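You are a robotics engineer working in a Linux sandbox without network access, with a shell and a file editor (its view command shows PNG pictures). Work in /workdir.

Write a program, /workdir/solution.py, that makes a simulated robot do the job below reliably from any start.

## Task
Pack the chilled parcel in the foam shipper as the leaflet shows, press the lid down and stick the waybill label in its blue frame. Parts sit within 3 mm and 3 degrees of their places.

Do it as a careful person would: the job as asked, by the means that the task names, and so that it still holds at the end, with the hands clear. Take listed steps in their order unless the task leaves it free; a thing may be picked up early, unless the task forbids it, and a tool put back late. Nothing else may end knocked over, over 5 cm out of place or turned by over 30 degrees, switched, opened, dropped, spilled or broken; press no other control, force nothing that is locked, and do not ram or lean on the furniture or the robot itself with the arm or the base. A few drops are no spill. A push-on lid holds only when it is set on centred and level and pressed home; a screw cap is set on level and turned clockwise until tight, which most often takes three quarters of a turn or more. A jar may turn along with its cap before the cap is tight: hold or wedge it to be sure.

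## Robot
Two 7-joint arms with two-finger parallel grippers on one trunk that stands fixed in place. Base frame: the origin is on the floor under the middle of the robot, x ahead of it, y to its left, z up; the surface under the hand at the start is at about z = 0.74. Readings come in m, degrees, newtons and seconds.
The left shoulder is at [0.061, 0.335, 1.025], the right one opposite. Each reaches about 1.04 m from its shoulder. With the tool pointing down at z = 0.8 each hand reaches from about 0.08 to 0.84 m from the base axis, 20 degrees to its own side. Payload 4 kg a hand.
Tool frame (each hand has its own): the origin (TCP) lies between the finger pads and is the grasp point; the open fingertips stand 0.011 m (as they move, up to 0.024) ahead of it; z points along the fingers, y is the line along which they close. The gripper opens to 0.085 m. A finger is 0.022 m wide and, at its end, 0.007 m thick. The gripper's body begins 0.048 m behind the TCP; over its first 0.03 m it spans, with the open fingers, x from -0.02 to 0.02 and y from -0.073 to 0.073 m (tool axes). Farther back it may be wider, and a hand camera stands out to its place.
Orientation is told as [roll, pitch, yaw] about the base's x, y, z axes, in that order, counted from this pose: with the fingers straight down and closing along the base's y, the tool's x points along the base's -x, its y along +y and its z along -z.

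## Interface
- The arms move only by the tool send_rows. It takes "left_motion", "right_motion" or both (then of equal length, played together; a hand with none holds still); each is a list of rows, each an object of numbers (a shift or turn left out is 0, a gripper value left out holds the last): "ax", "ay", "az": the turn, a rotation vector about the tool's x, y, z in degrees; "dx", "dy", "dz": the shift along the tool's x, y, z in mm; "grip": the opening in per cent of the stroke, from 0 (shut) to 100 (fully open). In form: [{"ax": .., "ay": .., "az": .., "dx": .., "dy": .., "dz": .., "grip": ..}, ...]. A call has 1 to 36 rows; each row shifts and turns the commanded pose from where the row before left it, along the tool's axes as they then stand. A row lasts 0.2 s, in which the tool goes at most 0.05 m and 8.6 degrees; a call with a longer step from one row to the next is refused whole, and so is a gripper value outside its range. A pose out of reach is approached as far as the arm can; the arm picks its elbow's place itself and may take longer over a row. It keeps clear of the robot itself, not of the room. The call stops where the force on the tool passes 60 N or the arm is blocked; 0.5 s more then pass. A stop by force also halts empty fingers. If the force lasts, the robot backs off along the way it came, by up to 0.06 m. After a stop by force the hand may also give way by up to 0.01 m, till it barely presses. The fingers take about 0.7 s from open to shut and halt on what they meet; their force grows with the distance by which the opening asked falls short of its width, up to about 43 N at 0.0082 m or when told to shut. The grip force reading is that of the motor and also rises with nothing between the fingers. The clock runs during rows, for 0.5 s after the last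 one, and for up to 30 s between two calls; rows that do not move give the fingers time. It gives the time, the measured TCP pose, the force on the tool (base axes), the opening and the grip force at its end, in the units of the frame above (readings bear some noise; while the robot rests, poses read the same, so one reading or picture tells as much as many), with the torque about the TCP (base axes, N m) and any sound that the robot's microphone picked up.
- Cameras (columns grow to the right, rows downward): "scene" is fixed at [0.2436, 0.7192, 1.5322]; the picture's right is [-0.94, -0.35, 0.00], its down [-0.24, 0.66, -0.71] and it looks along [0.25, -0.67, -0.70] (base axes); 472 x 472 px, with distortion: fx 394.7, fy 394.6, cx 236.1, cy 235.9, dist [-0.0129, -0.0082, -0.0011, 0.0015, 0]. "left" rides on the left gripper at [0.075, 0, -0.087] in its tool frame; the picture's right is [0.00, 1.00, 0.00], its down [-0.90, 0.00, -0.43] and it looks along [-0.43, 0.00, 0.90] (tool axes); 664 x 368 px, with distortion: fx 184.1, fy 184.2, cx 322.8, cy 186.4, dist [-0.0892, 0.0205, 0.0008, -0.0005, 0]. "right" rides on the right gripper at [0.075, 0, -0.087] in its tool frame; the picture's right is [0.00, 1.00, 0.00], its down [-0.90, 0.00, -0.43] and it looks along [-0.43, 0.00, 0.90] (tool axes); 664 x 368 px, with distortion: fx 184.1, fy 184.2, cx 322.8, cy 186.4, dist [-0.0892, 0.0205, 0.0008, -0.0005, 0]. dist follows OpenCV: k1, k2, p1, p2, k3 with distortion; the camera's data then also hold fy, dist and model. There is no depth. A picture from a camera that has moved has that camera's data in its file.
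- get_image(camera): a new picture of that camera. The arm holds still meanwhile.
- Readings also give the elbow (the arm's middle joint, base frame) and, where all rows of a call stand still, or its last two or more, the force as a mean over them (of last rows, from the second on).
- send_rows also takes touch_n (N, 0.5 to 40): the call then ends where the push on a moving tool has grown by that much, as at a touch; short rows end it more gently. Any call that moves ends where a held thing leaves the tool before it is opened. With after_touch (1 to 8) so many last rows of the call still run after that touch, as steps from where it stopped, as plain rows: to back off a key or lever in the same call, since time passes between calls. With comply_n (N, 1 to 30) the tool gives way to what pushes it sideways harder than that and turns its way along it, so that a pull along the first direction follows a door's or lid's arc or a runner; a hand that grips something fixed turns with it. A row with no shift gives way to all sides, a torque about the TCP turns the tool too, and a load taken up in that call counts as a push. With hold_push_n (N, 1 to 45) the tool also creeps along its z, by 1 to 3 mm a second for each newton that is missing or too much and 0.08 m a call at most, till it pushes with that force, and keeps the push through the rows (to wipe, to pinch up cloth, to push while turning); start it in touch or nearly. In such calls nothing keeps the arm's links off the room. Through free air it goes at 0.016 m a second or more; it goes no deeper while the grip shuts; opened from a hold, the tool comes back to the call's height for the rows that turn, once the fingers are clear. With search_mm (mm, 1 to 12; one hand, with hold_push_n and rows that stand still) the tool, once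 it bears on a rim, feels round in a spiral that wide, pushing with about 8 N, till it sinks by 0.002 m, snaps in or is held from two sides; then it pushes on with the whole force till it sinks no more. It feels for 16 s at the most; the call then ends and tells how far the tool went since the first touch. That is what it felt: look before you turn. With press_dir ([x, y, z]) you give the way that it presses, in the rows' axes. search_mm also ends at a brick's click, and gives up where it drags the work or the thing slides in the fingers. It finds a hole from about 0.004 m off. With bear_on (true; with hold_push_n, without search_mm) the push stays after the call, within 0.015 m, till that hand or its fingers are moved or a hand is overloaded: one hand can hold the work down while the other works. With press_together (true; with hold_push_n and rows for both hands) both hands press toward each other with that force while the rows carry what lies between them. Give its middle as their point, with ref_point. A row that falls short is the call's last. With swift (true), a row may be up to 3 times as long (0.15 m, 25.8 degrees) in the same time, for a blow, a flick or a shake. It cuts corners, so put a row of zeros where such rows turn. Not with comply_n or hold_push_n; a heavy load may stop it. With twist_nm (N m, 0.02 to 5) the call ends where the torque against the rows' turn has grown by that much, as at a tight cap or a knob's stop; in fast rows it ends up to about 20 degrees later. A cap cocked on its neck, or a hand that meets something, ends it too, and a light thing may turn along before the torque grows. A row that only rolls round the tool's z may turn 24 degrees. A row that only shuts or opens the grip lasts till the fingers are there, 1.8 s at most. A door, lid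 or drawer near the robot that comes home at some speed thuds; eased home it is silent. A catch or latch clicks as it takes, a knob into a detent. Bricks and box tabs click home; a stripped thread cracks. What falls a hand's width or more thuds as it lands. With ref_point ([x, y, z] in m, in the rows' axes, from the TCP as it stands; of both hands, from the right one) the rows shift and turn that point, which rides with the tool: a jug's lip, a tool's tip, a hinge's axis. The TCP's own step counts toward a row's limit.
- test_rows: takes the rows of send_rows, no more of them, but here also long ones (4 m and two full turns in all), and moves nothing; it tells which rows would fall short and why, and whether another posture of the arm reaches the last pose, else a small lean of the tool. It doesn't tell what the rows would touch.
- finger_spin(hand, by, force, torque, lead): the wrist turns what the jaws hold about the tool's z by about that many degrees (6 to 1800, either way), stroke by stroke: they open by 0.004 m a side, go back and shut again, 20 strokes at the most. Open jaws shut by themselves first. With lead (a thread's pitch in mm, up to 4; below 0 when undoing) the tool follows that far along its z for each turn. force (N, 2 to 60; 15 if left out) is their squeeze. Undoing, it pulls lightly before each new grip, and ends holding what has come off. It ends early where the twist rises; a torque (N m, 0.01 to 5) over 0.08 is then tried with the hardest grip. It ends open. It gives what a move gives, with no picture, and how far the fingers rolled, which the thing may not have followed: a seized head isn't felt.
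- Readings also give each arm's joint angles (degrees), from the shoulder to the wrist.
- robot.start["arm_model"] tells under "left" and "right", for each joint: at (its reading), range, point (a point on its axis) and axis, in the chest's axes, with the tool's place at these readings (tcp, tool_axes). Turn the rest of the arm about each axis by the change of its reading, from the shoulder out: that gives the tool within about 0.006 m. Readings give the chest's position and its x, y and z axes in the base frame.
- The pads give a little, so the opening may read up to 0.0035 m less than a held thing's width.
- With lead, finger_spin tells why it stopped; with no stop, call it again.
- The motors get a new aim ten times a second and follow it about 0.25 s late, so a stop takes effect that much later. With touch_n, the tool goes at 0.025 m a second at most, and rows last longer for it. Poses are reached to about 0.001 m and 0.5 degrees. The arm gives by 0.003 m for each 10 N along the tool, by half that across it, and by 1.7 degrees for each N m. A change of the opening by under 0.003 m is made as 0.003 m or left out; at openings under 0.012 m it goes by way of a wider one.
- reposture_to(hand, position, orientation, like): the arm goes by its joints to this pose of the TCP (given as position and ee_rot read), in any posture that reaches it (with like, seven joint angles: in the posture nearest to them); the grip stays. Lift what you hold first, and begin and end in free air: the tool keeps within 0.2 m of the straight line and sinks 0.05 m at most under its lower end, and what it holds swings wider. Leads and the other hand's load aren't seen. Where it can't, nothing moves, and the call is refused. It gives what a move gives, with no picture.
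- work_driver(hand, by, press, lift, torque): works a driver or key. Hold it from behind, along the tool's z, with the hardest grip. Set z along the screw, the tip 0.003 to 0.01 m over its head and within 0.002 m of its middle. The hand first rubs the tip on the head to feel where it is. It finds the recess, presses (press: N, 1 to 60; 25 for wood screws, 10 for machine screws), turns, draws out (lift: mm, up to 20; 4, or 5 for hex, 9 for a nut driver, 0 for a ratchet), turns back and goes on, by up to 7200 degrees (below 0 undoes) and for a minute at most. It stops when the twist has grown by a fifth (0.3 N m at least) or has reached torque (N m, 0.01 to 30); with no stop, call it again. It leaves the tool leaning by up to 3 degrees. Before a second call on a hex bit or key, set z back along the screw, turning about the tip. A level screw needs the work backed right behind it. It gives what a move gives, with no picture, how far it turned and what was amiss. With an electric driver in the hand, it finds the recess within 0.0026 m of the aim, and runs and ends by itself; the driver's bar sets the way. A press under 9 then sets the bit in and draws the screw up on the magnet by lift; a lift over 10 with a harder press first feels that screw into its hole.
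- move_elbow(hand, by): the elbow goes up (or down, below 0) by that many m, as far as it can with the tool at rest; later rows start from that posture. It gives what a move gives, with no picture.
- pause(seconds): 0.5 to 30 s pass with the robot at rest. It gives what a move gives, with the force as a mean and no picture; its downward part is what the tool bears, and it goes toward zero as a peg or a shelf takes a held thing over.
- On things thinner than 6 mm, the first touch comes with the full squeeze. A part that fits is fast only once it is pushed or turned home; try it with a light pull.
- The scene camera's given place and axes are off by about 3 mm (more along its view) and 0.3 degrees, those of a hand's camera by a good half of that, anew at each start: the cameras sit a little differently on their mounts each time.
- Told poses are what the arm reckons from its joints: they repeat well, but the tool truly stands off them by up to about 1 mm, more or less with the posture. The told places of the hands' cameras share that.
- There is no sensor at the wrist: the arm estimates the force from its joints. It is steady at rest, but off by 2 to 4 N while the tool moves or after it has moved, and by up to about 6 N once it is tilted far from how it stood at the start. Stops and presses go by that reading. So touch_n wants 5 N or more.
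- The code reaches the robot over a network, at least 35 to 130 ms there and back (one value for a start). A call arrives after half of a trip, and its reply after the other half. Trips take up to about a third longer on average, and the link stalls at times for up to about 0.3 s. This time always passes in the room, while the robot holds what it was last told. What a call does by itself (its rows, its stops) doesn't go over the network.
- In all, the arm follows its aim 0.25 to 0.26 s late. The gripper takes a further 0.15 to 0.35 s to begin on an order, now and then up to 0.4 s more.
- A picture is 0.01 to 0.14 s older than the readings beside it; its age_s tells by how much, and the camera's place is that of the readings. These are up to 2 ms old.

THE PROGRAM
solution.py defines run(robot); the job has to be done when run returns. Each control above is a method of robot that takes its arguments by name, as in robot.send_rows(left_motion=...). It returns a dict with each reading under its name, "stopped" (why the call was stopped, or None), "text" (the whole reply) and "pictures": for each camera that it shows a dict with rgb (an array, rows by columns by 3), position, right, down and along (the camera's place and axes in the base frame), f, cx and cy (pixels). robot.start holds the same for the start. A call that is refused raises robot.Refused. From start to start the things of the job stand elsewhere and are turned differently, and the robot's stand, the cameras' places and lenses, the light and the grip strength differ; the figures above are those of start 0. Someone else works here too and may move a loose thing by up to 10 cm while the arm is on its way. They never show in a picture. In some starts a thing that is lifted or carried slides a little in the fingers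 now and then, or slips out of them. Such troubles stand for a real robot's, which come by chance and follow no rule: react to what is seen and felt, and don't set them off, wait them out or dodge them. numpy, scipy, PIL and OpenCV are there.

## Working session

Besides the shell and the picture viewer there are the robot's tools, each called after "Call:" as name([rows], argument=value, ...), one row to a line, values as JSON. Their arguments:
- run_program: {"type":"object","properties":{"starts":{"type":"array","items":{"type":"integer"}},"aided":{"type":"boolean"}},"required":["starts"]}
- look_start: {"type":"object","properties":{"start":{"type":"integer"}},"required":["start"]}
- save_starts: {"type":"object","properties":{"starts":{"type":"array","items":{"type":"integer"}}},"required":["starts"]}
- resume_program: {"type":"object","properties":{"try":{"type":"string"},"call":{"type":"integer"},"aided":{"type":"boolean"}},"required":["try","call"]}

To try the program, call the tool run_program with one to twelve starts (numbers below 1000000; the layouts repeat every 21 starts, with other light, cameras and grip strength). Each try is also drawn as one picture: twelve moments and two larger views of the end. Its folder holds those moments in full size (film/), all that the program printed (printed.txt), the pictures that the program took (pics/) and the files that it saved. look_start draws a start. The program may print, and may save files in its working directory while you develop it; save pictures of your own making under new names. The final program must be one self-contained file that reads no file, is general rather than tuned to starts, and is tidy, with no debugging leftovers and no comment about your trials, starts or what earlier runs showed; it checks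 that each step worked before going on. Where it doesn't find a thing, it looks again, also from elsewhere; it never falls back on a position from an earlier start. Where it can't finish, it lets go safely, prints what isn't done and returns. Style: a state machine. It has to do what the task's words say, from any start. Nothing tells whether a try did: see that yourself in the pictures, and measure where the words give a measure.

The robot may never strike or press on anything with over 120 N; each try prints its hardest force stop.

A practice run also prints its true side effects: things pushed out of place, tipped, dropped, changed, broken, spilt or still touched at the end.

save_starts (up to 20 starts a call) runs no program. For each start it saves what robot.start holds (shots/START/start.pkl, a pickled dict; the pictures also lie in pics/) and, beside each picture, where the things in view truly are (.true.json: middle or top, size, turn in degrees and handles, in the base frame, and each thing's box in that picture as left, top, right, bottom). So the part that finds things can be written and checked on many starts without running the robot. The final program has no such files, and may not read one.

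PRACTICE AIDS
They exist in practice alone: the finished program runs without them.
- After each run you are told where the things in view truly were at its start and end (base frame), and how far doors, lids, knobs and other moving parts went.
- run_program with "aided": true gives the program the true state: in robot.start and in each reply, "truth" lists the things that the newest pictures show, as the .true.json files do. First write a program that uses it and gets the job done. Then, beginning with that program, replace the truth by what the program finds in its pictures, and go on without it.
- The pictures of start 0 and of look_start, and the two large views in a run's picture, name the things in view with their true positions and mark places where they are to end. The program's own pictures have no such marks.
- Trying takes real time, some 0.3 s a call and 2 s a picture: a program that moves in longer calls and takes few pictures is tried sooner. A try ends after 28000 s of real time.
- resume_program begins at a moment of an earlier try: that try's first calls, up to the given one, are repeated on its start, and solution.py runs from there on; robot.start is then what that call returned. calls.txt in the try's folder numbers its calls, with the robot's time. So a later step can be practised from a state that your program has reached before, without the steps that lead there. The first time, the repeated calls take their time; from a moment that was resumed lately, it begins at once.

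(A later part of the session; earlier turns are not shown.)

```bash
cd /workdir && cat src/p50_arm.py src/p60_plan.py
```

```text
# ---------------------------------------------------------------- the arms

DOWN = np.diag([-1.0, 1.0, -1.0])


class Setback(Exception):
    """A step that didn't work out."""


def between(a, b, step, twist=0.0):
    """Poses along the straight way from a to b, at most `step` apart, turning by `twist` about the vertical."""
    rest = turn_vector(a.R.T @ turn(UP, -twist) @ b.R)
    count = int(np.ceil(max(np.linalg.norm(b.p - a.p) / step, (abs(twist) + np.linalg.norm(rest)) / 8, 1)))
    return [Pose(a.p + (b.p - a.p) * t,
                 turn(UP, twist * t) @ a.R @ Rotation.from_rotvec(rest * t, degrees=True).as_matrix())
            for t in np.arange(1, count + 1) / count]


class Link:
    """The robot's controls, and the newest readings."""

    def __init__(self, robot):
        self.robot, self.readings = robot, dict(robot.start)

    def call(self, control, **arguments):
        try:
            reply = getattr(self.robot, control)(**arguments)
        except self.robot.Refused as refusal:
            raise Setback(f"{control} was refused: {refusal}") from refusal
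        self.readings.update(reply)
        return reply


class Arm:
    """One arm with its camera. `aim` is the pose that it was last sent to."""

    def __init__(self, link, hand):
        self.link, self.hand = link, hand
        chest = Pose(link.readings["chest position"], np.array(link.readings["chest axes"]).T)
        self.kinematics = Kinematics(link.readings["arm_model"][hand], chest)
        self.aim, self.opening = self.pose, FULL_OPENING
        self.mount, self.gain = Pose(), 1.0
        self.rest = Pose((0.42, 0.45 * self.kinematics.outward, 1.02), hand_axes(0))

    def reading(self, name):
        return self.link.readings[f"{self.hand}_{name}"]

    @property
    def pose(self):
        turned = Rotation.from_euler("xyz", self.reading("ee_rot"), degrees=True).as_matrix()
        return Pose(self.reading("position"), turned @ DOWN)

    @property
    def width(self):
        return self.reading("gripper_width")

    def is_at(self, pose, distance, angle):
        return np.linalg.norm(self.pose.p - pose.p) < distance and self.pose.angle_to(pose) < angle

    def follow(self, path, opening=None, **options):
        """Goes along the poses, one a row. Tells whether the hand came to the last one."""
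        path = [self.aim] + path + path[-1:]
        rows = [dict(zip(("dx", "dy", "dz", "ax", "ay", "az"),
                         np.r_[1000 * a.local(b.p), turn_vector(a.R.T @ b.R)].tolist()))
                for a, b in zip(path, path[1:])]
        if opening is not None:
            rows[0]["grip"], self.opening = 100 * opening / FULL_OPENING, opening
        for first in range(0, len(rows), 36):
            part = rows[first:first + 36]
            reply = self.link.call("send_rows", **{self.hand + "_motion": part}, **options)
            self.aim = path[first + len(part)]
            came = not reply["stopped"] and self.is_at(self.aim, 0.012, 4)
            if not came or not self.is_at(self.aim, 0.0022, 1.2):
                self.aim = self.pose
            if not came:
                return False
        return True

    def line(self, goal, step=0.03, **options):
        return self.follow(between(self.aim, goal, step), **options)

    def settle(self, goal):
        """Takes out what the hand stands off the goal, and gives the aim at which it stands best."""
        for _ in range(3):
            off = goal.p - self.pose.p
            if np.hypot(*off[:2]) < 0.0005 and abs(off[2]) < 0.001 and self.pose.angle_to(goal) < 0.6:
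                break
            self.line(Pose(self.aim.p + 0.8 * off, goal.R))
        return self.aim

    def grip(self, opening):
        self.opening = opening
        self.link.call("send_rows", **{self.hand + "_motion": [{"grip": 100 * opening / FULL_OPENING}]})

    def reposture(self, goal):
        angles, _ = self.kinematics.posture(goal, 0.733)
        if angles is None:
            raise Setback(f"the {self.hand} arm can't reach there")
        orientation = Rotation.from_matrix(goal.R @ DOWN).as_euler("xyz", degrees=True)
        reply = self.link.call("reposture_to", hand=self.hand, position=goal.p.tolist(),
                               orientation=orientation.tolist(), like=angles.tolist())
        self.aim = goal if self.is_at(goal, 0.0022, 1.2) else self.pose
        if reply["stopped"]:
            raise Setback(f"the {self.hand} arm was stopped")

    def within_reach(self, pose):
        """The pose, drawn in level toward the shoulder as far as the arm's length demands."""
        wrist = pose.p - self.kinematics.hand * pose.R[:, 2] - self.kinematics.shoulder
        spare = np.sqrt(max(0.727 ** 2 - wrist[2] ** 2, 0)) - np.hypot(*wrist[:2])
        return pose.moved(min(spare, 0) * unit(wrist * [1, 1, 0]))

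    def twist_to(self, goal):
        """The turn about the vertical to the goal that keeps the wrist's last joint within its range."""
        x, y, z, w = Rotation.from_matrix(goal.R @ self.aim.R.T).as_quat()
        twist = wrap(np.degrees(2 * np.arctan2(z, w)))
        angles, _ = self.kinematics.posture(self.within_reach(goal), 0.733)
        if angles is None:
            return twist
        now, then = (bearing(p.p - self.kinematics.hand * p.R[:, 2] - self.kinematics.shoulder) for p in (self.aim, goal))
        roll = self.reading("joint angles")[6] + wrap(then - now) - angles[6]
        return roll + wrap(twist - roll)

    def travel(self, goal, room, load=None, opening=None):
        """Goes up, across over everything on the table, and down to the goal."""
        shape = hand_points(FULL_OPENING)
        if load:
            shape = np.vstack([shape, load.in_hand.at(load.thing.kind.corners)])
        thing, twist = load and load.thing, self.twist_to(goal)
        level = room.highest(thing) + 0.014
        first, last = (pose.raised(max(0.0, level - pose.at(shape)[:, 2].min())) for pose in (self.aim, goal))
        routes = []
        for back, up in ((0, 0), (0.05, 0), (0.1, 0), (0.05, 0.05), (0.15, 0.05), (-0.08, 0.05)):
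            detour = np.array([-back, 0, up])
            a, b = first.moved(detour), last.moved(detour)
            across = between(first, a, 0.04) + between(a, b, 0.046, twist) + between(b, last, 0.04)
            across = [self.within_reach(pose) for pose in across]
            routes.append((min(room.gaps(pose.at(shape), thing).min() for pose in across), across))
            if routes[-1][0] > 0.012:
                break
        across = max(routes, key=lambda route: route[0])[1]
        corners = [self.aim, self.within_reach(first)] + across + [goal]
        path = [pose for a, b in zip(corners, corners[1:]) if np.linalg.norm(a.p - b.p) > 2e-4 or a.angle_to(b) > 0.1
                for pose in between(a, b, 0.048 if b in across else 0.03)]
        if not self.follow(path or [goal], opening):
            if self.link.readings["stopped"]:
                raise Setback(f"the {self.hand} arm was stopped on its way")
            self.reposture(self.within_reach(last))
        if not self.is_at(goal, 0.0022, 1.2) and not self.line(goal):
            raise Setback(f"the {self.hand} arm didn't get there")

    def view(self, picture):
        view = View(picture, self.mount, self.gain)
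        view.hide_fingers(self.pose, self.width)
        return view

    def look(self):
        return self.view(self.link.robot.get_image(camera=self.hand)["pictures"][self.hand])


# ---------------------------------------------------------------- grasps and places

class Place:
    """Where a part belongs, in the shipper's axes; it passes the rim shifted by `bias`.
    A place that isn't `packed` is a spot on the table, in the base's axes."""

    def __init__(self, kind, x, y, yaw=0.0, z=FLOOR, bias=(0, 0, 0), packed=True):
        self.kind, self.pose, self.bias, self.packed = kind, Pose.flat(x, y, z, yaw), np.array(bias, float), packed


SIDES = (-1, 1)
PACKING = ([Place(LONG_DIVIDER, 0, 0)]
           + [Place(SHORT_DIVIDER, 0.030 * a, 0, 90) for a in SIDES]
           + [Place(HONEY, 0, 0.0304 * b) for b in SIDES]
           + [Place(CHILLI, 0.0604 * a, 0.0304 * b) for a in SIDES for b in SIDES]
           + [Place(BRICK, 0.1075 * a, 0.0305 * b, 90, bias=(-0.002 * a, -0.001 * b, 0)) for a in SIDES for b in SIDES]
           + [Place(LID, 0, 0, z=LEDGE)])


class Grasp:
    """A way to hold a thing. The pads meet it at `x` along it and reach from the height `low` up to its top;
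    `side` and `pitch` turn the hand in the thing's axes; a divider may be tipped by `lean` in its rack."""

    def __init__(self, kind, width, opening, release, low, side, pitch, x=0.0, lean=0.0, cost=0.0):
        self.width, self.opening, self.release = width, opening, release
        self.depth = kind.height - low
        axes, swing = hand_axes(side, pitch), np.radians(pitch)
        back = self.depth / 2 * np.cos(swing)
        contact = np.array([x, 0, low + back * np.cos(swing) + 0.011 * abs(np.sin(swing))])
        self.tool = Pose(contact - (tip_ahead(width) - back) * axes[:, 2], axes)
        self.tipped = Pose(R=turn((1, 0, 0), lean))
        self.cost = cost + abs(pitch) / 12 + (pitch / 30) ** 2 + (pitch < 0) + abs(lean) / 3


def divider_grasps(kind, offsets):
    return [Grasp(kind, 0.003, 0.020, 0.014, low, side, pitch, x, lean, cost) for low, cost in ((0.014, 0), (0.022, 4))
            for side in (0, 180) for x in offsets for pitch in (0, 12, 24, 33, 42, -12, -24)
            for lean in (0, 3, -3, 6, -6, 9, -9)]


def bottle_grasps(kind):
    return [Grasp(kind, 0.035, 0.055, 0.047, 0.059, side, pitch) for side in range(0, 360, 30)
            for pitch in (0, 12, 24, 36, -15, -30)]


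PITCHES = (0, 10, 20, 30, 40, -10, -20, -30)
GRASPS = {
    LONG_DIVIDER: divider_grasps(LONG_DIVIDER, (0.0,)),
    SHORT_DIVIDER: divider_grasps(SHORT_DIVIDER, (-0.030, -0.021, 0.021, 0.030)),
    CHILLI: bottle_grasps(CHILLI),
    HONEY: bottle_grasps(HONEY),
    BRICK: [Grasp(BRICK, 0.019, 0.036, 0.026, 0.0495, side, pitch) for side in (0, 180) for pitch in PITCHES],
    LID: [Grasp(LID, 0.020, 0.040, 0.036, LID_TOP + 0.002, side, pitch, x) for side in (90, 270)
          for x in (-HANDLE_AT, HANDLE_AT) for pitch in PITCHES],
}
# Grasps that only serve to set a thing down nearer by.
SPARE_GRASPS = {BRICK: [Grasp(BRICK, 0.055, 0.075, 0.07, 0.04, side, pitch) for side in (90, 270) for pitch in PITCHES]}


class Plan:
    """One part's move: the arm and grasp that take it, and its place, turned by `spin`."""

    def __init__(self, arm, thing, grasp, place, spin, cost):
        self.arm, self.thing, self.grasp, self.place, self.spin, self.cost = arm, thing, grasp, place, spin, cost
        self.in_hand = grasp.tool.inv()

    def pick(self):
        return self.thing.pose @ self.grasp.tipped @ self.grasp.tool

    def note_hold(self, tool):
        """Notes where the thing sits in fingers that have shut on it at this pose: they square it to the pads."""
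        self.in_hand.p[[0, 2]] = tool.local(self.thing.pose.p)[[0, 2]]

    def target(self, room):
        frame = room.one(SHIPPER).pose if self.place.packed else Pose()
        return frame @ self.place.pose @ Pose.flat(0, 0, 0, self.spin)

    def put(self, room):
        return self.target(room) @ self.in_hand.inv()


def effort(room, arm, tool, opening, thing):
    """How awkward it is for the hand to come down to a pose: infinite if it is out of reach or blocked."""
    cost = arm.kinematics.posture(tool, 0.727)[1] + (min(0, arm.kinematics.outward * tool.p[1] + 0.08) / 0.08) ** 2
    if np.isfinite(cost):
        cost += arm.kinematics.posture(tool.raised(0.04), 0.733)[1]
    if np.isfinite(cost):
        gaps = room.gaps(tool.at(hand_points(opening)), thing, heed=0.015)
        cost += np.inf if gaps.min() < 0.001 else 4 * ((1 - np.minimum(gaps, 0.015) / 0.015) ** 2).sum()
    return cost


def best_plan(room, arms, thing, grasps, target, place):
    """The easiest way to take a thing to the target pose, or None."""
    best, known = None, {}
    for arm in arms:
        for grasp in sorted(grasps, key=lambda grasp: grasp.cost):
            least = best.cost if best else np.inf
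            cost = grasp.cost + 1.5 * arms.index(arm)
            if cost < least:
                cost += effort(room, arm, thing.pose @ grasp.tipped @ grasp.tool, grasp.opening, thing)
            for spin in range(0, 360, thing.kind.period or 30) if cost < least else ():
                tool = target @ Pose.flat(0, 0, 0, spin) @ grasp.tool
                key = (arm.hand, *np.round(tool.p, 4), *np.round(tool.R[:, 0], 3))
                if key not in known:
                    known[key] = effort(room, arm, tool, grasp.release, thing)
                if cost + known[key] < least:
                    least = cost + known[key]
                    best = Plan(arm, thing, grasp, place, spin, least)
    return best


def staging_plan(room, arms, thing, target):
    """A way to set a thing down on a free spot from which it can be packed, or None."""
    kind = thing.kind
    spots = [Pose.flat(x, y, TABLE, yaw) for x in np.arange(0.34, 0.7, 0.04) for y in np.arange(-0.44, 0.45, 0.04)
             for yaw in (0, 45, 90, 135)[:4 if kind.period else 1]]
    spots.sort(key=lambda spot: np.linalg.norm(spot.p - thing.pose.p))
    free = (spot for spot in spots if np.sort(room.gaps(spot.at(kind.corners) + 0.02 * UP, thing))[1:2].min(initial=1) > 0.035)
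    for spot in itertools.islice(free, 40):
        place = Place(kind, *spot.p[:2], spot.yaw, TABLE, packed=False)
        plan = best_plan(room, arms, thing, GRASPS[kind] + SPARE_GRASPS.get(kind, []), spot, place)
        if plan and best_plan(room, arms, Thing(kind, spot), GRASPS[kind], target, place):
            return plan
    return None
```

```bash
cd /workdir && cat src/p70_job.py
```

```text
# ---------------------------------------------------------------- the job

STOCK = {SHIPPER: 1, LID: 1, LABEL: 1, CHILLI: 4, HONEY: 2, BRICK: 4}
BENCH = (0.22, 0.96, -0.68, 0.60)
DIVIDERS = (LONG_DIVIDER, SHORT_DIVIDER)


def around(point, radius):
    return point[0] - radius, point[0] + radius, point[1] - radius, point[1] + radius


def apart(a, b):
    return float(np.hypot(*(a.p - b.p)[:2]))


def racked(rack, views):
    """Fits of the dividers that stand in a rack at this pose."""
    fits = [(kind, Fit(kind.shape, rack @ Pose((0, slot, RACK_TOP)), views, reaches=(4, 2, 2)))
            for kind, slot in zip((LONG_DIVIDER, SHORT_DIVIDER, SHORT_DIVIDER), RACK_SLOTS)]
    return [(kind, fit) for kind, fit in fits if fit.good(0.3)]


class Job:
    """A state machine: each state is a method that does one step, checks it and gives the next state."""

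    def __init__(self, robot):
        self.link, self.room = Link(robot), Room()
        self.arms = [Arm(self.link, hand) for hand in HANDS]
        self.plan = None
        self.setbacks = 0

    def run(self, state=None):
        state = state or self.survey
        while state:
            try:
                state = state()
            except Setback as setback:
                print(f"{state.__name__}: {setback}")
                self.setbacks += 1
                state = self.recover

    def use(self, arm):
        """Puts the other arm out of the way."""
        self.arms.sort(key=lambda other: other is not arm)
        idle = self.arms[1]
        if not idle.is_at(idle.rest, 0.01, 5):
            idle.travel(idle.rest, self.room, opening=FULL_OPENING)

    # ---- finding things

    def survey(self):
        views = {arm: [arm.view(self.link.readings["pictures"][arm.hand])] for arm in self.arms}
        for arm in sorted(self.arms, key=lambda arm: -abs(arm.pose.p[1])):
            self.use(arm)
            out = arm.kinematics.outward
            for x, y, side in ((0.56, 0.42, -90), (0.56, 0.18, -90), (0.58, 0.04, 0)):
                arm.travel(Pose((x, out * y, 1.03), hand_axes(out * side)), self.room)
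                views[arm].append(arm.look())
            arm.gain = TABLE_COLOUR / np.median(np.vstack([view.table_colours() for view in views[arm]]), 0)
            for view in views[arm]:
                view.rgb *= arm.gain.astype(np.float32)
            self.calibrate(arm, views[arm])
        self.take_stock(sum(views.values(), []))
        return self.choose

    def find_shipper(self, views, area):
        lids = LID.find(views, area)
        fits = [fit for fit in SHIPPER.find(views, area, 2)
                if not any(apart(fit.pose, lid.pose) < 0.05 and lid.good(0.5) for lid in lids)]
        return fits[0] if fits else None

    def calibrate(self, arm, views):
        shipper = self.find_shipper(views, BENCH)
        if not shipper:
            raise Setback("the shipper isn't in sight")
        for side, height in ((-60, 0.92), (10, 0.90), (100, 0.88)):
            axes = hand_axes(-arm.kinematics.outward * side)
            arm.travel(arm.within_reach(Pose(shipper.pose.p - 0.025 * axes[:, 0], axes).at_height(height)), self.room)
            views.append(arm.look())
        arm.mount, share = calibrate(views, [(SHIPPER.shape, shipper.pose)], arm.mount)
        for view in views:
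            view.camera = view.told @ arm.mount
        if share < 0.6:
            raise Setback("the shipper's pictures don't agree")

    def take_stock(self, views):
        room = self.room
        racks = [fit.pose if fit.pose.R[0, 1] < 0 else fit.pose @ Pose.flat(0, 0, 0, 180)
                 for fit in RACK.find(views, BENCH, 3)]
        rack = max(racks, key=lambda pose: sum(fit.share for _, fit in racked(pose, views)))
        room.things = [Thing(RACK, rack), Thing(SHIPPER, self.find_shipper(views, BENCH).pose)]
        room.things += [Thing(kind, fit.pose) for kind, fit in racked(rack, views)]
        area = (*BENCH[:2], rack.p[1] - 0.52, rack.p[1] + 0.58)
        for kind, count in STOCK.items():
            if kind is not SHIPPER:
                room.things += [Thing(kind, fit.pose) for fit in kind.find(views, area, count)]
        for label in room.all(LABEL):
            room.dispenser = label.pose = label.pose if label.pose.R[0, 0] > 0 else label.pose @ Pose.flat(0, 0, 0, 180)

    def locate(self, thing, view):
        """Notes where this view shows the thing and its like nearby. Tells whether it shows the thing."""
        kind, room = thing.kind, self.room
        if kind in DIVIDERS:
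            fit = Fit(kind.shape, thing.pose, [view], reaches=(6, 3, 2))
            if fit.good():
                room.move(thing, fit.pose)
            return fit.good()
        loose = [other for other in room.all(kind) if not other.place]
        fits = [fit for fit in kind.find([view], around(thing.pose.p, 0.14), len(loose) + 1, [thing.pose])
                if fit.good() and apart(fit.pose, room.one(SHIPPER).pose) > 0.08]
        for other, fit in sorted(((o, f) for o in loose for f in fits), key=lambda pair: apart(pair[0].pose, pair[1].pose)):
            if other in loose and fit in fits and apart(other.pose, fit.pose) < 0.14:
                room.move(other, fit.pose)
                loose.remove(other)
                fits.remove(fit)
        return thing not in loose

    def sight_shipper(self, view):
        """Notes where this view shows the shipper. Tells whether it is about where it was."""
        shipper = self.room.one(SHIPPER)
        fit = Fit(SHIPPER.shape, shipper.pose, [view], reaches=(7, 4, 2, 2))
        if fit.good():
            self.room.move(shipper, fit.pose)
        return fit.good()

    # ---- packing

    def choose(self):
        room, shipper = self.room, self.room.one(SHIPPER)
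        place = next((p for p in PACKING if not any(thing.place is p for thing in room.things)), None)
        if not place:
            return self.press_lid
        loose = sorted((t for t in room.all(place.kind) if not t.place), key=lambda t: apart(t.pose, shipper.pose))
        for thing in loose:
            self.plan = best_plan(room, self.arms, thing, GRASPS[thing.kind], shipper.pose @ place.pose, place)
            if self.plan:
                return self.approach
        for thing in loose:
            self.plan = staging_plan(room, self.arms, thing, shipper.pose @ place.pose)
            if self.plan:
                return self.approach
        raise Setback(f"no {place.kind.name} can be taken")

    def approach(self):
        plan, arm = self.plan, self.plan.arm
        self.use(arm)
        planned = plan.thing.pose
        arm.travel(arm.within_reach(plan.pick().raised(plan.grasp.depth + 0.018)), self.room, opening=plan.grasp.opening)
        if not self.locate(plan.thing, arm.look()):
            raise Setback(f"the {plan.thing.kind.name} isn't where it was")
        if apart(planned, plan.thing.pose) > 0.008 or planned.angle_to(plan.thing.pose) > 8:
            return self.choose
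        return self.take

    def take(self):
        plan, arm = self.plan, self.plan.arm
        pick, depth = plan.pick(), plan.grasp.depth
        arm.line(pick.raised(depth + 0.005))
        if not arm.line(pick, 0.005, touch_n=10):
            raise Setback("the fingers met something")
        arm.settle(pick)
        arm.grip(0)
        if not -0.005 < arm.width - plan.grasp.width < 0.003:
            raise Setback("the fingers missed")
        if not plan.grasp.tipped.tilt:
            plan.note_hold(arm.pose)
        arm.line(arm.aim.moved((plan.thing.pose @ plan.grasp.tipped).R[:, 2] * 0.02), 0.007)
        return self.carry

    def carry(self):
        plan, arm, room = self.plan, self.plan.arm, self.room
        above = plan.put(room).raised(room.highest(plan.thing) + 0.014 - plan.target(room).p[2])
        if plan.thing.kind is LID:
            above = above.moved(-0.05 * above.R[:, 0]).raised(0.02)
        arm.travel(arm.within_reach(above), room, plan)
        view = arm.look()
        self.check_hold(view)
        if plan.place.packed and not self.sight_shipper(view):
            return self.seek_shipper
        return self.insert

    def check_hold(self, view):
        plan, tool = self.plan, self.plan.arm.pose
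        x, y, z = tool.R.T
        free = freedoms(("shift", x, 0.006), ("shift", y, 0.001), ("shift", z, 0.01), ("turn", y, 5))
        fit = Fit(plan.thing.kind.shape, tool @ plan.in_hand, [view], free, reaches=(8, 4, 2, 2))
        view.hide((tool @ plan.in_hand).at(plan.thing.kind.corners))

    def seek_shipper(self):
        arm, room = self.arms[0], self.room
        shipper, load = room.one(SHIPPER), self.plan if self.holding() else None
        for back in (0.0, 0.06, -0.06):
            spot = Pose(shipper.pose.p - (0.03 + back) * arm.aim.R[:, 0], arm.aim.R).at_height(1.0)
            arm.travel(arm.within_reach(spot), room, load)
            view = arm.look()
            if load:
                view.hide((arm.pose @ load.in_hand).at(load.thing.kind.corners))
            fit = self.find_shipper([view], around(shipper.pose.p, 0.15))
            if fit and fit.good():
                room.move(shipper, fit.pose)
                return self.carry if load else self.choose
        raise Setback("the shipper isn't in sight")

    def holding(self):
        arm = self.plan and self.plan.arm
        return bool(arm) and arm.opening == 0 and arm.width > self.plan.grasp.width * 0.6

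    def insert(self):
        plan, arm, room = self.plan, self.plan.arm, self.room
        put, bias = plan.put(room), room.one(SHIPPER).pose.R @ plan.place.bias
        rim = TABLE + LIP - plan.target(room).p[2] if plan.place.packed else 0.0
        entry = put.moved(bias).raised(rim + 0.005)
        if apart(arm.aim, entry) > 0.004:
            arm.line(entry.at_height(arm.aim.p[2]))
        if not arm.line(entry, 0.005, touch_n=8):
            raise Setback("it met something above the shipper")
        put = put.moved(arm.settle(entry).p - entry.p)
        corners = [arm.aim]
        if rim > 0.03:
            corners += [put.moved(bias).raised(rim - 0.006), put.raised(rim - 0.012), put.raised(0.006)]
        path = [pose for a, b in zip(corners, corners[1:]) for pose in between(a, b, 0.004)]
        arm.follow(path + between(corners[-1], put.raised(-0.008), 0.002), touch_n=8)
        if arm.pose.p[2] > put.p[2] + 0.02:
            raise Setback("it doesn't go in")
        plan.thing.pose = plan.target(room)
        plan.thing.place = plan.place if plan.place.packed else None
        arm.grip(plan.grasp.release)
        return self.inspect

    def inspect(self):
        plan, arm, room = self.plan, self.plan.arm, self.room
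        clear = arm.aim.raised(plan.grasp.depth + 0.008)
        arm.follow(between(arm.aim, clear, 0.012) + between(clear, arm.within_reach(clear.at_height(room.highest() + 0.06)), 0.03))
        arm.grip(FULL_OPENING)
        view = arm.look()
        if plan.thing.kind is not LID:
            self.sight_shipper(view)
        free = freedoms(("shift", (1, 0, 0), 0.002), ("shift", (0, 1, 0), 0.002), ("shift", UP, 0.01), ("turn", UP, 3))
        fit = Fit(plan.thing.kind.shape, plan.thing.pose, [view], free, reaches=(6, 3, 2))
        return self.choose

    def press_lid(self):
        arm, room, lid = self.arms[0], self.room, self.room.one(LID)
        top = lid.pose.at([0, 0, LID_TOP + tip_ahead(0)])
        press = Pose(top, hand_axes(lid.pose.yaw + 90 + 180 * round(wrap(bearing(arm.aim.R[:, 0]) - lid.pose.yaw - 90) / 180)))
        arm.travel(press.raised(0.035), room, opening=0)
        arm.line(press.raised(-0.01), 0.003, touch_n=6)
        arm.follow([arm.aim] * 14, hold_push_n=40)
        arm.line(arm.pose.raised(0.02))
        arm.line(press.raised(-0.01), 0.002, touch_n=6)
        arm.line(press.raised(0.07), opening=FULL_OPENING)
        view = arm.look()
        free = freedoms(("shift", (1, 0, 0), 0.005), ("shift", (0, 1, 0), 0.005), ("shift", UP, 0.01), ("turn", UP, 3))
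        fit = Fit(LID.shape, lid.pose, [view], free, reaches=(6, 3, 2))
        return self.take_label

    def take_label(self):
        return None

    def recover(self):
        if self.setbacks > 4:
            return None
        arm = self.arms[0]
        if self.holding():
            arm.line(arm.aim.raised(0.05))
            return self.carry
        arm.grip(self.plan.grasp.opening)
        arm.line(arm.within_reach(arm.aim.at_height(0.95)), opening=FULL_OPENING)
        view = arm.look()
        self.link.robot.get_image(camera="scene")
        return self.choose if self.locate(self.plan.thing, view) else None


def run(robot):
    Job(robot).run()
```

```bash
cd /workdir && cat dev/d_log.py dev/x1.py dev/x2.py dev/off.py dev/show.py ev.py; ls runs
```

```text
# ================= development wrapper (not part of the final program) =================
import pickle, time, traceback, os, sys
_LOG = open('log.txt', 'w', buffering=1)
def dlog(*a): print(*a, file=_LOG)
NAMES = {SHIPPER: 'foam shipper', LID: 'foam lid', LABEL: 'waybill label', CHILLI: 'chilli sauce bottle', HONEY: 'honey bottle',
         BRICK: 'ice brick', LONG_DIVIDER: 'long divider', SHORT_DIVIDER: 'short divider'}
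def r1(v, k=1000): return np.round(np.array(v) * k, 1).tolist()
class Spy:
    def __init__(s, robot, n0=0):
        s._r, s.Refused, s.start, s.n, s.truth, s.pics, s.state, s.job = robot, robot.Refused, robot.start, n0, robot.start.get('truth'), [], '', None
        s.first = {}
    def __getattr__(s, name):
        f = getattr(s._r, name)
        def call(**kw):
            r = f(**kw); s.n += 1
            if name == 'get_image':
                s.truth = r.get('truth')
                s.pics.append((s.state, kw['camera'], r['pictures'][kw['camera']], {k: v for k, v in s.job.link.readings.items() if k not in ('pictures', 'truth', 'arm_model')}, s.truth, s.n))
                with open('pics.pkl', 'ab') as fh: pickle.dump(s.pics.pop(), fh)
                s.report(kw['camera'])
            else:
                h = kw.get('hand') or ('left' if 'left_motion' in kw else 'right')
                if h + '_position' in r:
                    extra = [l for l in r['text'].split('\n') if l and not any(l.startswith(k) for k in ('clock', 'left_', 'right_', 'chest', 'left joints', 'right joints'))]
                    dlog('  #%d t%.1f %s %s n%d' % (s.n, r['clock'], name[:5], h[0], len(kw.get(h + '_motion', []))), r[h + '_position'], 'F', r[h + '_contact_force'], 'w', r[h + '_gripper_width'], r[h + '_grasp_force'],
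                         'q', np.round(r[h + '_joint angles']).astype(int).tolist(), ' '.join(extra)[:200])
            return r
        return call
    def true(s, thing, near):
        T = [t for t in s.truth or [] if t['name'] == NAMES.get(thing.kind)]
        return min(T, key=lambda t: np.linalg.norm(np.array(t['centre']) - near), default=None)
    def report(s, cam):
        job = s.job; plan = job.plan
        msg = '  #%d pic %s' % (s.n, cam)
        if s.truth and plan:
            th = plan.thing; held = s.state in ('carry', 'insert', 'take', 'seek_shipper') 
            pose = plan.arm.pose @ plan.in_hand if held else th.pose
            mid = pose.at([0, 0, th.kind.height / 2]); t = s.true(th, mid)
            if t:
                frame = plan.arm.pose.R if held else job.room.one(SHIPPER).pose.R if th.place else np.eye(3)
                yaw = wrap(t['yaw'] + (90 if th.kind in (BRICK, LABEL) else 0) - pose.yaw, 180) if th.kind.period else 0
                msg += ' | true-believed %s %s yaw %.1f tilt %s' % ('tool' if held else 'box' if th.place else 'base', r1((np.array(t['centre']) - mid) @ frame), yaw, t['tilt'])
            sh = job.room.one(SHIPPER); t = s.true(sh, sh.pose.p)
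            if t: msg += ' | shipper %s %.1f' % (r1((np.array(t['centre']) - sh.pose.p)[:2]), wrap(t['yaw'] - sh.pose.yaw, 180))
        dlog(msg)
_fit_init = Fit.__init__
def _fit(self, shape, guess, *a, **k):
    _fit_init(self, shape, guess, *a, **k)
    caller = sys._getframe(1).f_code.co_name
    if caller not in ('find', '<listcomp>', 'racked'):
        R = sys._getframe(1).f_locals['tool'].R if caller == 'check_hold' else np.eye(3)
        dlog('     fit[%s] share %.2f n%d shift %s turn %.1f' % (caller, self.share, self.seen, r1((self.pose.p - guess.p) @ R), self.pose.angle_to(guess)))
Fit.__init__ = _fit
KIND_LIST = [SHIPPER, LID, LABEL, RACK, CHILLI, HONEY, BRICK, LONG_DIVIDER, SHORT_DIVIDER]
class Pk(pickle.Pickler):
    def persistent_id(s, o):
        if isinstance(o, Kind): return ('kind', o.name)
        if isinstance(o, Place) and o in PACKING: return ('place', PACKING.index(o))
        if isinstance(o, Link): return ('link', 0)
        if type(o).__name__ in ('Pose', 'Thing', 'Room', 'Arm', 'Kinematics', 'Plan', 'Grasp', 'Place') and False: return None
class Un(pickle.Unpickler):
    def persistent_load(s, p): return [k for k in KIND_LIST if k.name == p[1]][0] if p[0] == 'kind' else PACKING[p[1]] if p[0] == 'place' else s.link
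    def find_class(s, m, n): return globals()[n] if n in globals() and isinstance(globals()[n], type) else super().find_class(m, n)
def snapshot(job, state, n):
    import types
    mod = sys.modules.setdefault(Pose.__module__, types.ModuleType(Pose.__module__))
    for k, v in globals().items():
        if isinstance(v, type) and v.__module__ == Pose.__module__: setattr(mod, k, v)
    os.makedirs('snap', exist_ok=True)
    with open('snap/%04d_%s.pkl' % (n, state), 'wb') as f:
        Pk(f).dump({k: v for k, v in job.__dict__.items() if not callable(v)})
RESUME = None; STOP_AT = None; HOOK = None
def run(robot):
    spy = Spy(robot)
    if RESUME:
        spy.n = int(os.path.basename(RESUME[0]).split('_')[0])
        job = Job.__new__(Job); link = Link(spy); u = Un(open(RESUME[0], 'rb')); u.link = link
        job.__dict__.update(u.load())
    else:
        job = Job(spy)
    spy.job = job
    def traced(name):
        f = getattr(Job, name)
        def state():
            spy.state = name; t0 = time.process_time()
            p = job.plan
            dlog('== %s #%d t%.1f %s' % (name, spy.n, job.link.readings.get('clock', 0), ('%s %s pitch %d lean %d depth %d cost %.0f' % (p.thing.kind.name, p.arm.hand, np.degrees(np.arcsin(p.grasp.tool.R[2, 0])), p.grasp.tipped.tilt, p.grasp.depth * 1000, p.cost)) if p and name == 'approach' else ''))
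            if name in SNAP_STATES: snapshot(job, name, spy.n)
            if STOP_AT and STOP_AT(job, name): return None
            try:
                return f(job)
            except Setback as e:
                dlog('!! setback', e); raise
        state.__name__ = name
        return state
    for name in STATE_NAMES:
        if hasattr(Job, name): setattr(job, name, traced(name))
    try:
        if HOOK: HOOK(job, spy)
        else: job.run(getattr(job, RESUME[1])) if RESUME else job.run()
    except Exception:
        dlog(traceback.format_exc()); print(traceback.format_exc()[-600:])
    dlog('== end t%.1f' % job.link.readings.get('clock', 0))
STATE_NAMES = 'survey choose approach take carry insert inspect press_lid recover seek_shipper take_label'.split()
SNAP_STATES = 'choose press_lid recover take_label'.split()
def tr(spy, *names):
    for t in spy.truth or []:
        if t['name'] in names: dlog('     truth', t['name'], t['centre'], 'yaw', t['yaw'], 'tilt', t['tilt'], t['foot_top_z'], t['size'])
def snap_path(run, n):
    import glob
    return glob.glob('/workdir/runs/%s/snap/%04d_*.pkl' % (run, n))[0]
def relink(job, spy):
    job.link = Link(spy)
    for a in job.arms: a.link = job.link
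RESUME=(snap_path('009_start3',257),'choose')
def HOOK(job,spy):
    job.choose(); plan=job.plan; arm=plan.arm; obs=job.arms[1]; room=job.room
    job.approach(); job.take(); job.carry()
    obs.travel(Pose((0.381,-0.07,0.905),hand_axes(270,-45)),room)
    def see(tag):
        dlog(tag); obs.look(); tr(spy,'foam lid','foam shipper')
    put=plan.put(room); entry=put.raised(0.014)
    arm.line(entry.at_height(arm.aim.p[2])); arm.line(entry,0.005,touch_n=8); arm.settle(entry); see('entry')
    arm.line(put.raised(-0.008),0.002,touch_n=8); see('touch')
    for w in (0.018,0.024,0.036):
        arm.grip(w); see('open %s'%w)
    arm.line(arm.aim.raised(0.01)); see('up')
    arm.line(arm.aim.raised(0.02)); see('up')
RESUME=(snap_path('009_start3',257),'choose')
def HOOK(job,spy):
    job.choose(); plan=job.plan; arm=plan.arm; room=job.room
    job.approach(); lid=plan.thing
    def see(tag):
        dlog(tag); arm.look(); tr(spy,'foam lid')
    def trial(pick,w,back):
        arm.grip(w); arm.follow([arm.aim]*4); 
        arm.line(arm.aim.raised(0.02),0.007); arm.follow([arm.aim]*3); see('held %.4f'%w); dlog('     torque',arm.reading('ft_torque'))
        arm.line(arm.aim.raised(-0.02),0.007); arm.grip(back)
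    pick=plan.pick(); arm.line(pick,0.01)
    for w in (0.0195,0.0185,0.0175): trial(pick,w,0.036)
    arm.line(pick.raised(0.04),opening=FULL_OPENING)
    plan.grasp=Grasp(LID,0.07,0.085,0.085,LID_TOP+0.001,180,0,-HANDLE_AT)
    plan.grasp=min([Grasp(LID,0.07,0.085,0.085,LID_TOP+0.001,s,0,x) for s in (0,180) for x in (-HANDLE_AT,HANDLE_AT)],key=lambda g:(lid.pose@g.tool).p[0]-0.01*(lid.pose@g.tool).R[0,0])
    plan.in_hand=plan.grasp.tool.inv()
    arm.travel(plan.pick().raised(0.04),room); job.locate(lid,arm.look())
    pick=plan.pick(); arm.line(pick,0.01); see('open')
    for w in (0.0695,0.0685,0.067,0.065,0.0): trial(pick,w,0.085)
import glob,pickle,time,sys,os,json
_src=''.join(open(f).read() for f in sorted(glob.glob('/workdir/src/p*.py')))
open('/tmp/lib_all.py','w').write(_src)
sys.path.insert(0,'/tmp')
from lib_all import *
np.set_printoptions(precision=4,suppress=True,linewidth=160)
DOWN=np.diag([-1.0,1.0,-1.0])
def tool(rd,h): return Pose(rd[h+'_position'],Rotation.from_euler('xyz',rd[h+'_ee_rot'],degrees=True).as_matrix()@DOWN)
def mkview(l,mount=None,gain=1.0):
    v=View(l[2],mount,gain)
    if l[1]!='scene': v.hide_fingers(tool(l[3],l[1]),l[3][l[1]+'_gripper_width'])
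    return v
def gain_of(ls):
    c=np.vstack([mkview(l).table_colours() for l in ls])
    return TABLE_COLOUR/np.median(c,0)
def tpose(t):
    yaw=t['yaw']+(90 if t['name'] in('ice brick','waybill label') else 0)
    return Pose.flat(t['centre'][0],t['centre'][1],t['foot_top_z'][0],yaw)
def start_truth(s):
    out=[]
    for c in ('scene','left','right'):
        for t in json.load(open(f'/workdir/shots/{s%21}/pics/000_{c}.true.json'))['things']:
            if not any(o['name']==t['name'] and o['centre']==t['centre'] for o in out): out.append(t)
    return out
def overlay(v,items,sc=2):
    im=cv2.resize(np.clip(v.rgb,0,255).astype(np.uint8)[...,::-1].copy(),None,fx=sc,fy=sc,interpolation=cv2.INTER_CUBIC)
    m=cv2.resize(v.clear,None,fx=sc,fy=sc,interpolation=cv2.INTER_NEAREST)<0.5
    im[m]=(im[m]*0.7+np.array([0,60,0])).astype(np.uint8)
    for shape,pose in items:
        for e in shape(pose.local(v.camera.p)):
            if len(e.points):
                for u in v.project(pose.at(e.points)):
                    cv2.circle(im,(int((u[0]+.5)*sc),int((u[1]+.5)*sc)),1,(255,0,255),-1)
    return im
KINDS={'foam shipper':SHIPPER,'foam lid':LID,'waybill label':LABEL,'chilli sauce bottle':CHILLI,'honey bottle':HONEY,'ice brick':BRICK}
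def load_pics(run):
    run=glob.glob('/workdir/runs/'+run+'*')[0] if not run.startswith('/') else run
    out={}
    with open(run+'/pics.pkl','rb') as f:
        while True:
            try: l=pickle.load(f); out[l[5]]=l
            except EOFError: break
    return out
class Un(pickle.Unpickler):
    def persistent_load(s,p): return [k for k in (SHIPPER,LID,LABEL,RACK,CHILLI,HONEY,BRICK,LONG_DIVIDER,SHORT_DIVIDER) if k.name==p[1]][0] if p[0]=='kind' else PACKING[p[1]] if p[0]=='place' else None
    def find_class(s,m,n): return globals()[n] if n in globals() and isinstance(globals()[n],type) else super().find_class(m,n)
def load_snap(run,n=10**9):
    run=glob.glob('/workdir/runs/'+run+'*')[0]
    fs=[f for f in sorted(glob.glob(run+'/snap/*.pkl'))]
    f=([f for f in fs if int(os.path.basename(f)[:4])<=n] or fs[:1])[-1]
    return Un(open(f,'rb')).load()
def runview(run,n,P=None):
    P=P or load_pics(run); l=P[n]; S=load_snap(run,n)
    a=[a for a in S['arms'] if a.hand==l[1]]
    return (mkview(l,a[0].mount,a[0].gain) if a else mkview(l)),l,S
# show.py out cols scale run:n,n,n [run:n ...]  (overlay of true poses if OV=1)
from off import *
ims=[]; sc=float(sys.argv[3])
for a in sys.argv[4:]:
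    run,ns=a.split(':'); P=load_pics(run)
    for n in map(int,ns.split(',')):
        v,l,S=runview(run,n,P)
        if not os.environ.get('MASK'): v.clear[:]=1
        im=overlay(v,[],1); im=cv2.resize(im,None,fx=sc,fy=sc,interpolation=cv2.INTER_CUBIC)
        cv2.putText(im,'%s #%d %s %s'%(run,n,l[0],l[1]),(3,12),0,0.45,(0,255,255)); ims.append(im)
c=int(sys.argv[2]); H=max(i.shape[0] for i in ims);W=max(i.shape[1] for i in ims)
ims=[cv2.copyMakeBorder(i,0,H-i.shape[0],0,W-i.shape[1],0) for i in ims]
while len(ims)%c: ims.append(np.zeros_like(ims[0]))
cv2.imwrite('/workdir/v/'+sys.argv[1]+'.png',np.vstack([np.hstack(ims[i:i+c]) for i in range(0,len(ims),c)]))
# list jumps of true positions between pictures
import sys; sys.path.insert(0,'/workdir/dev')
from off import *
for run in sys.argv[1:]:
    P=load_pics(run); last={}; print('--',run)
    for n,l in P.items():
        for name in ('foam shipper','foam lid','leaflet','label feeder','waybill label'):
            for t in [t for t in l[4] or [] if t['name']==name and (name!='leaflet' or t['centre'][1]>-0.4 and t['centre'][1]<0.4)][:1]:
                c=np.r_[t['centre'],t['yaw']]
                if name in last and (np.abs(c-last[name][0])[:3].max()>0.0025 or abs(wrap(c[3]-last[name][0][3]))>1.5):
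                    print('  ',name,'#%d->#%d'%(last[name][1],n),l[0],r1(c-last[name][0]) if 0 else np.round((c-last[name][0])*[1000,1000,1000,1]).tolist(),'tilt',t['tilt'])
                last[name]=(c,n)
002_start2
003_start2
004_start2
005_start3
006_start19
007_start0
007_start1
007_start12
007_start13
007_start14
007_start5
007_start6
007_start8
008_start0
008_start3
009_start0
009_start12
009_start19
009_start3
009_start5
009_start8
010_start3
011_start3
```

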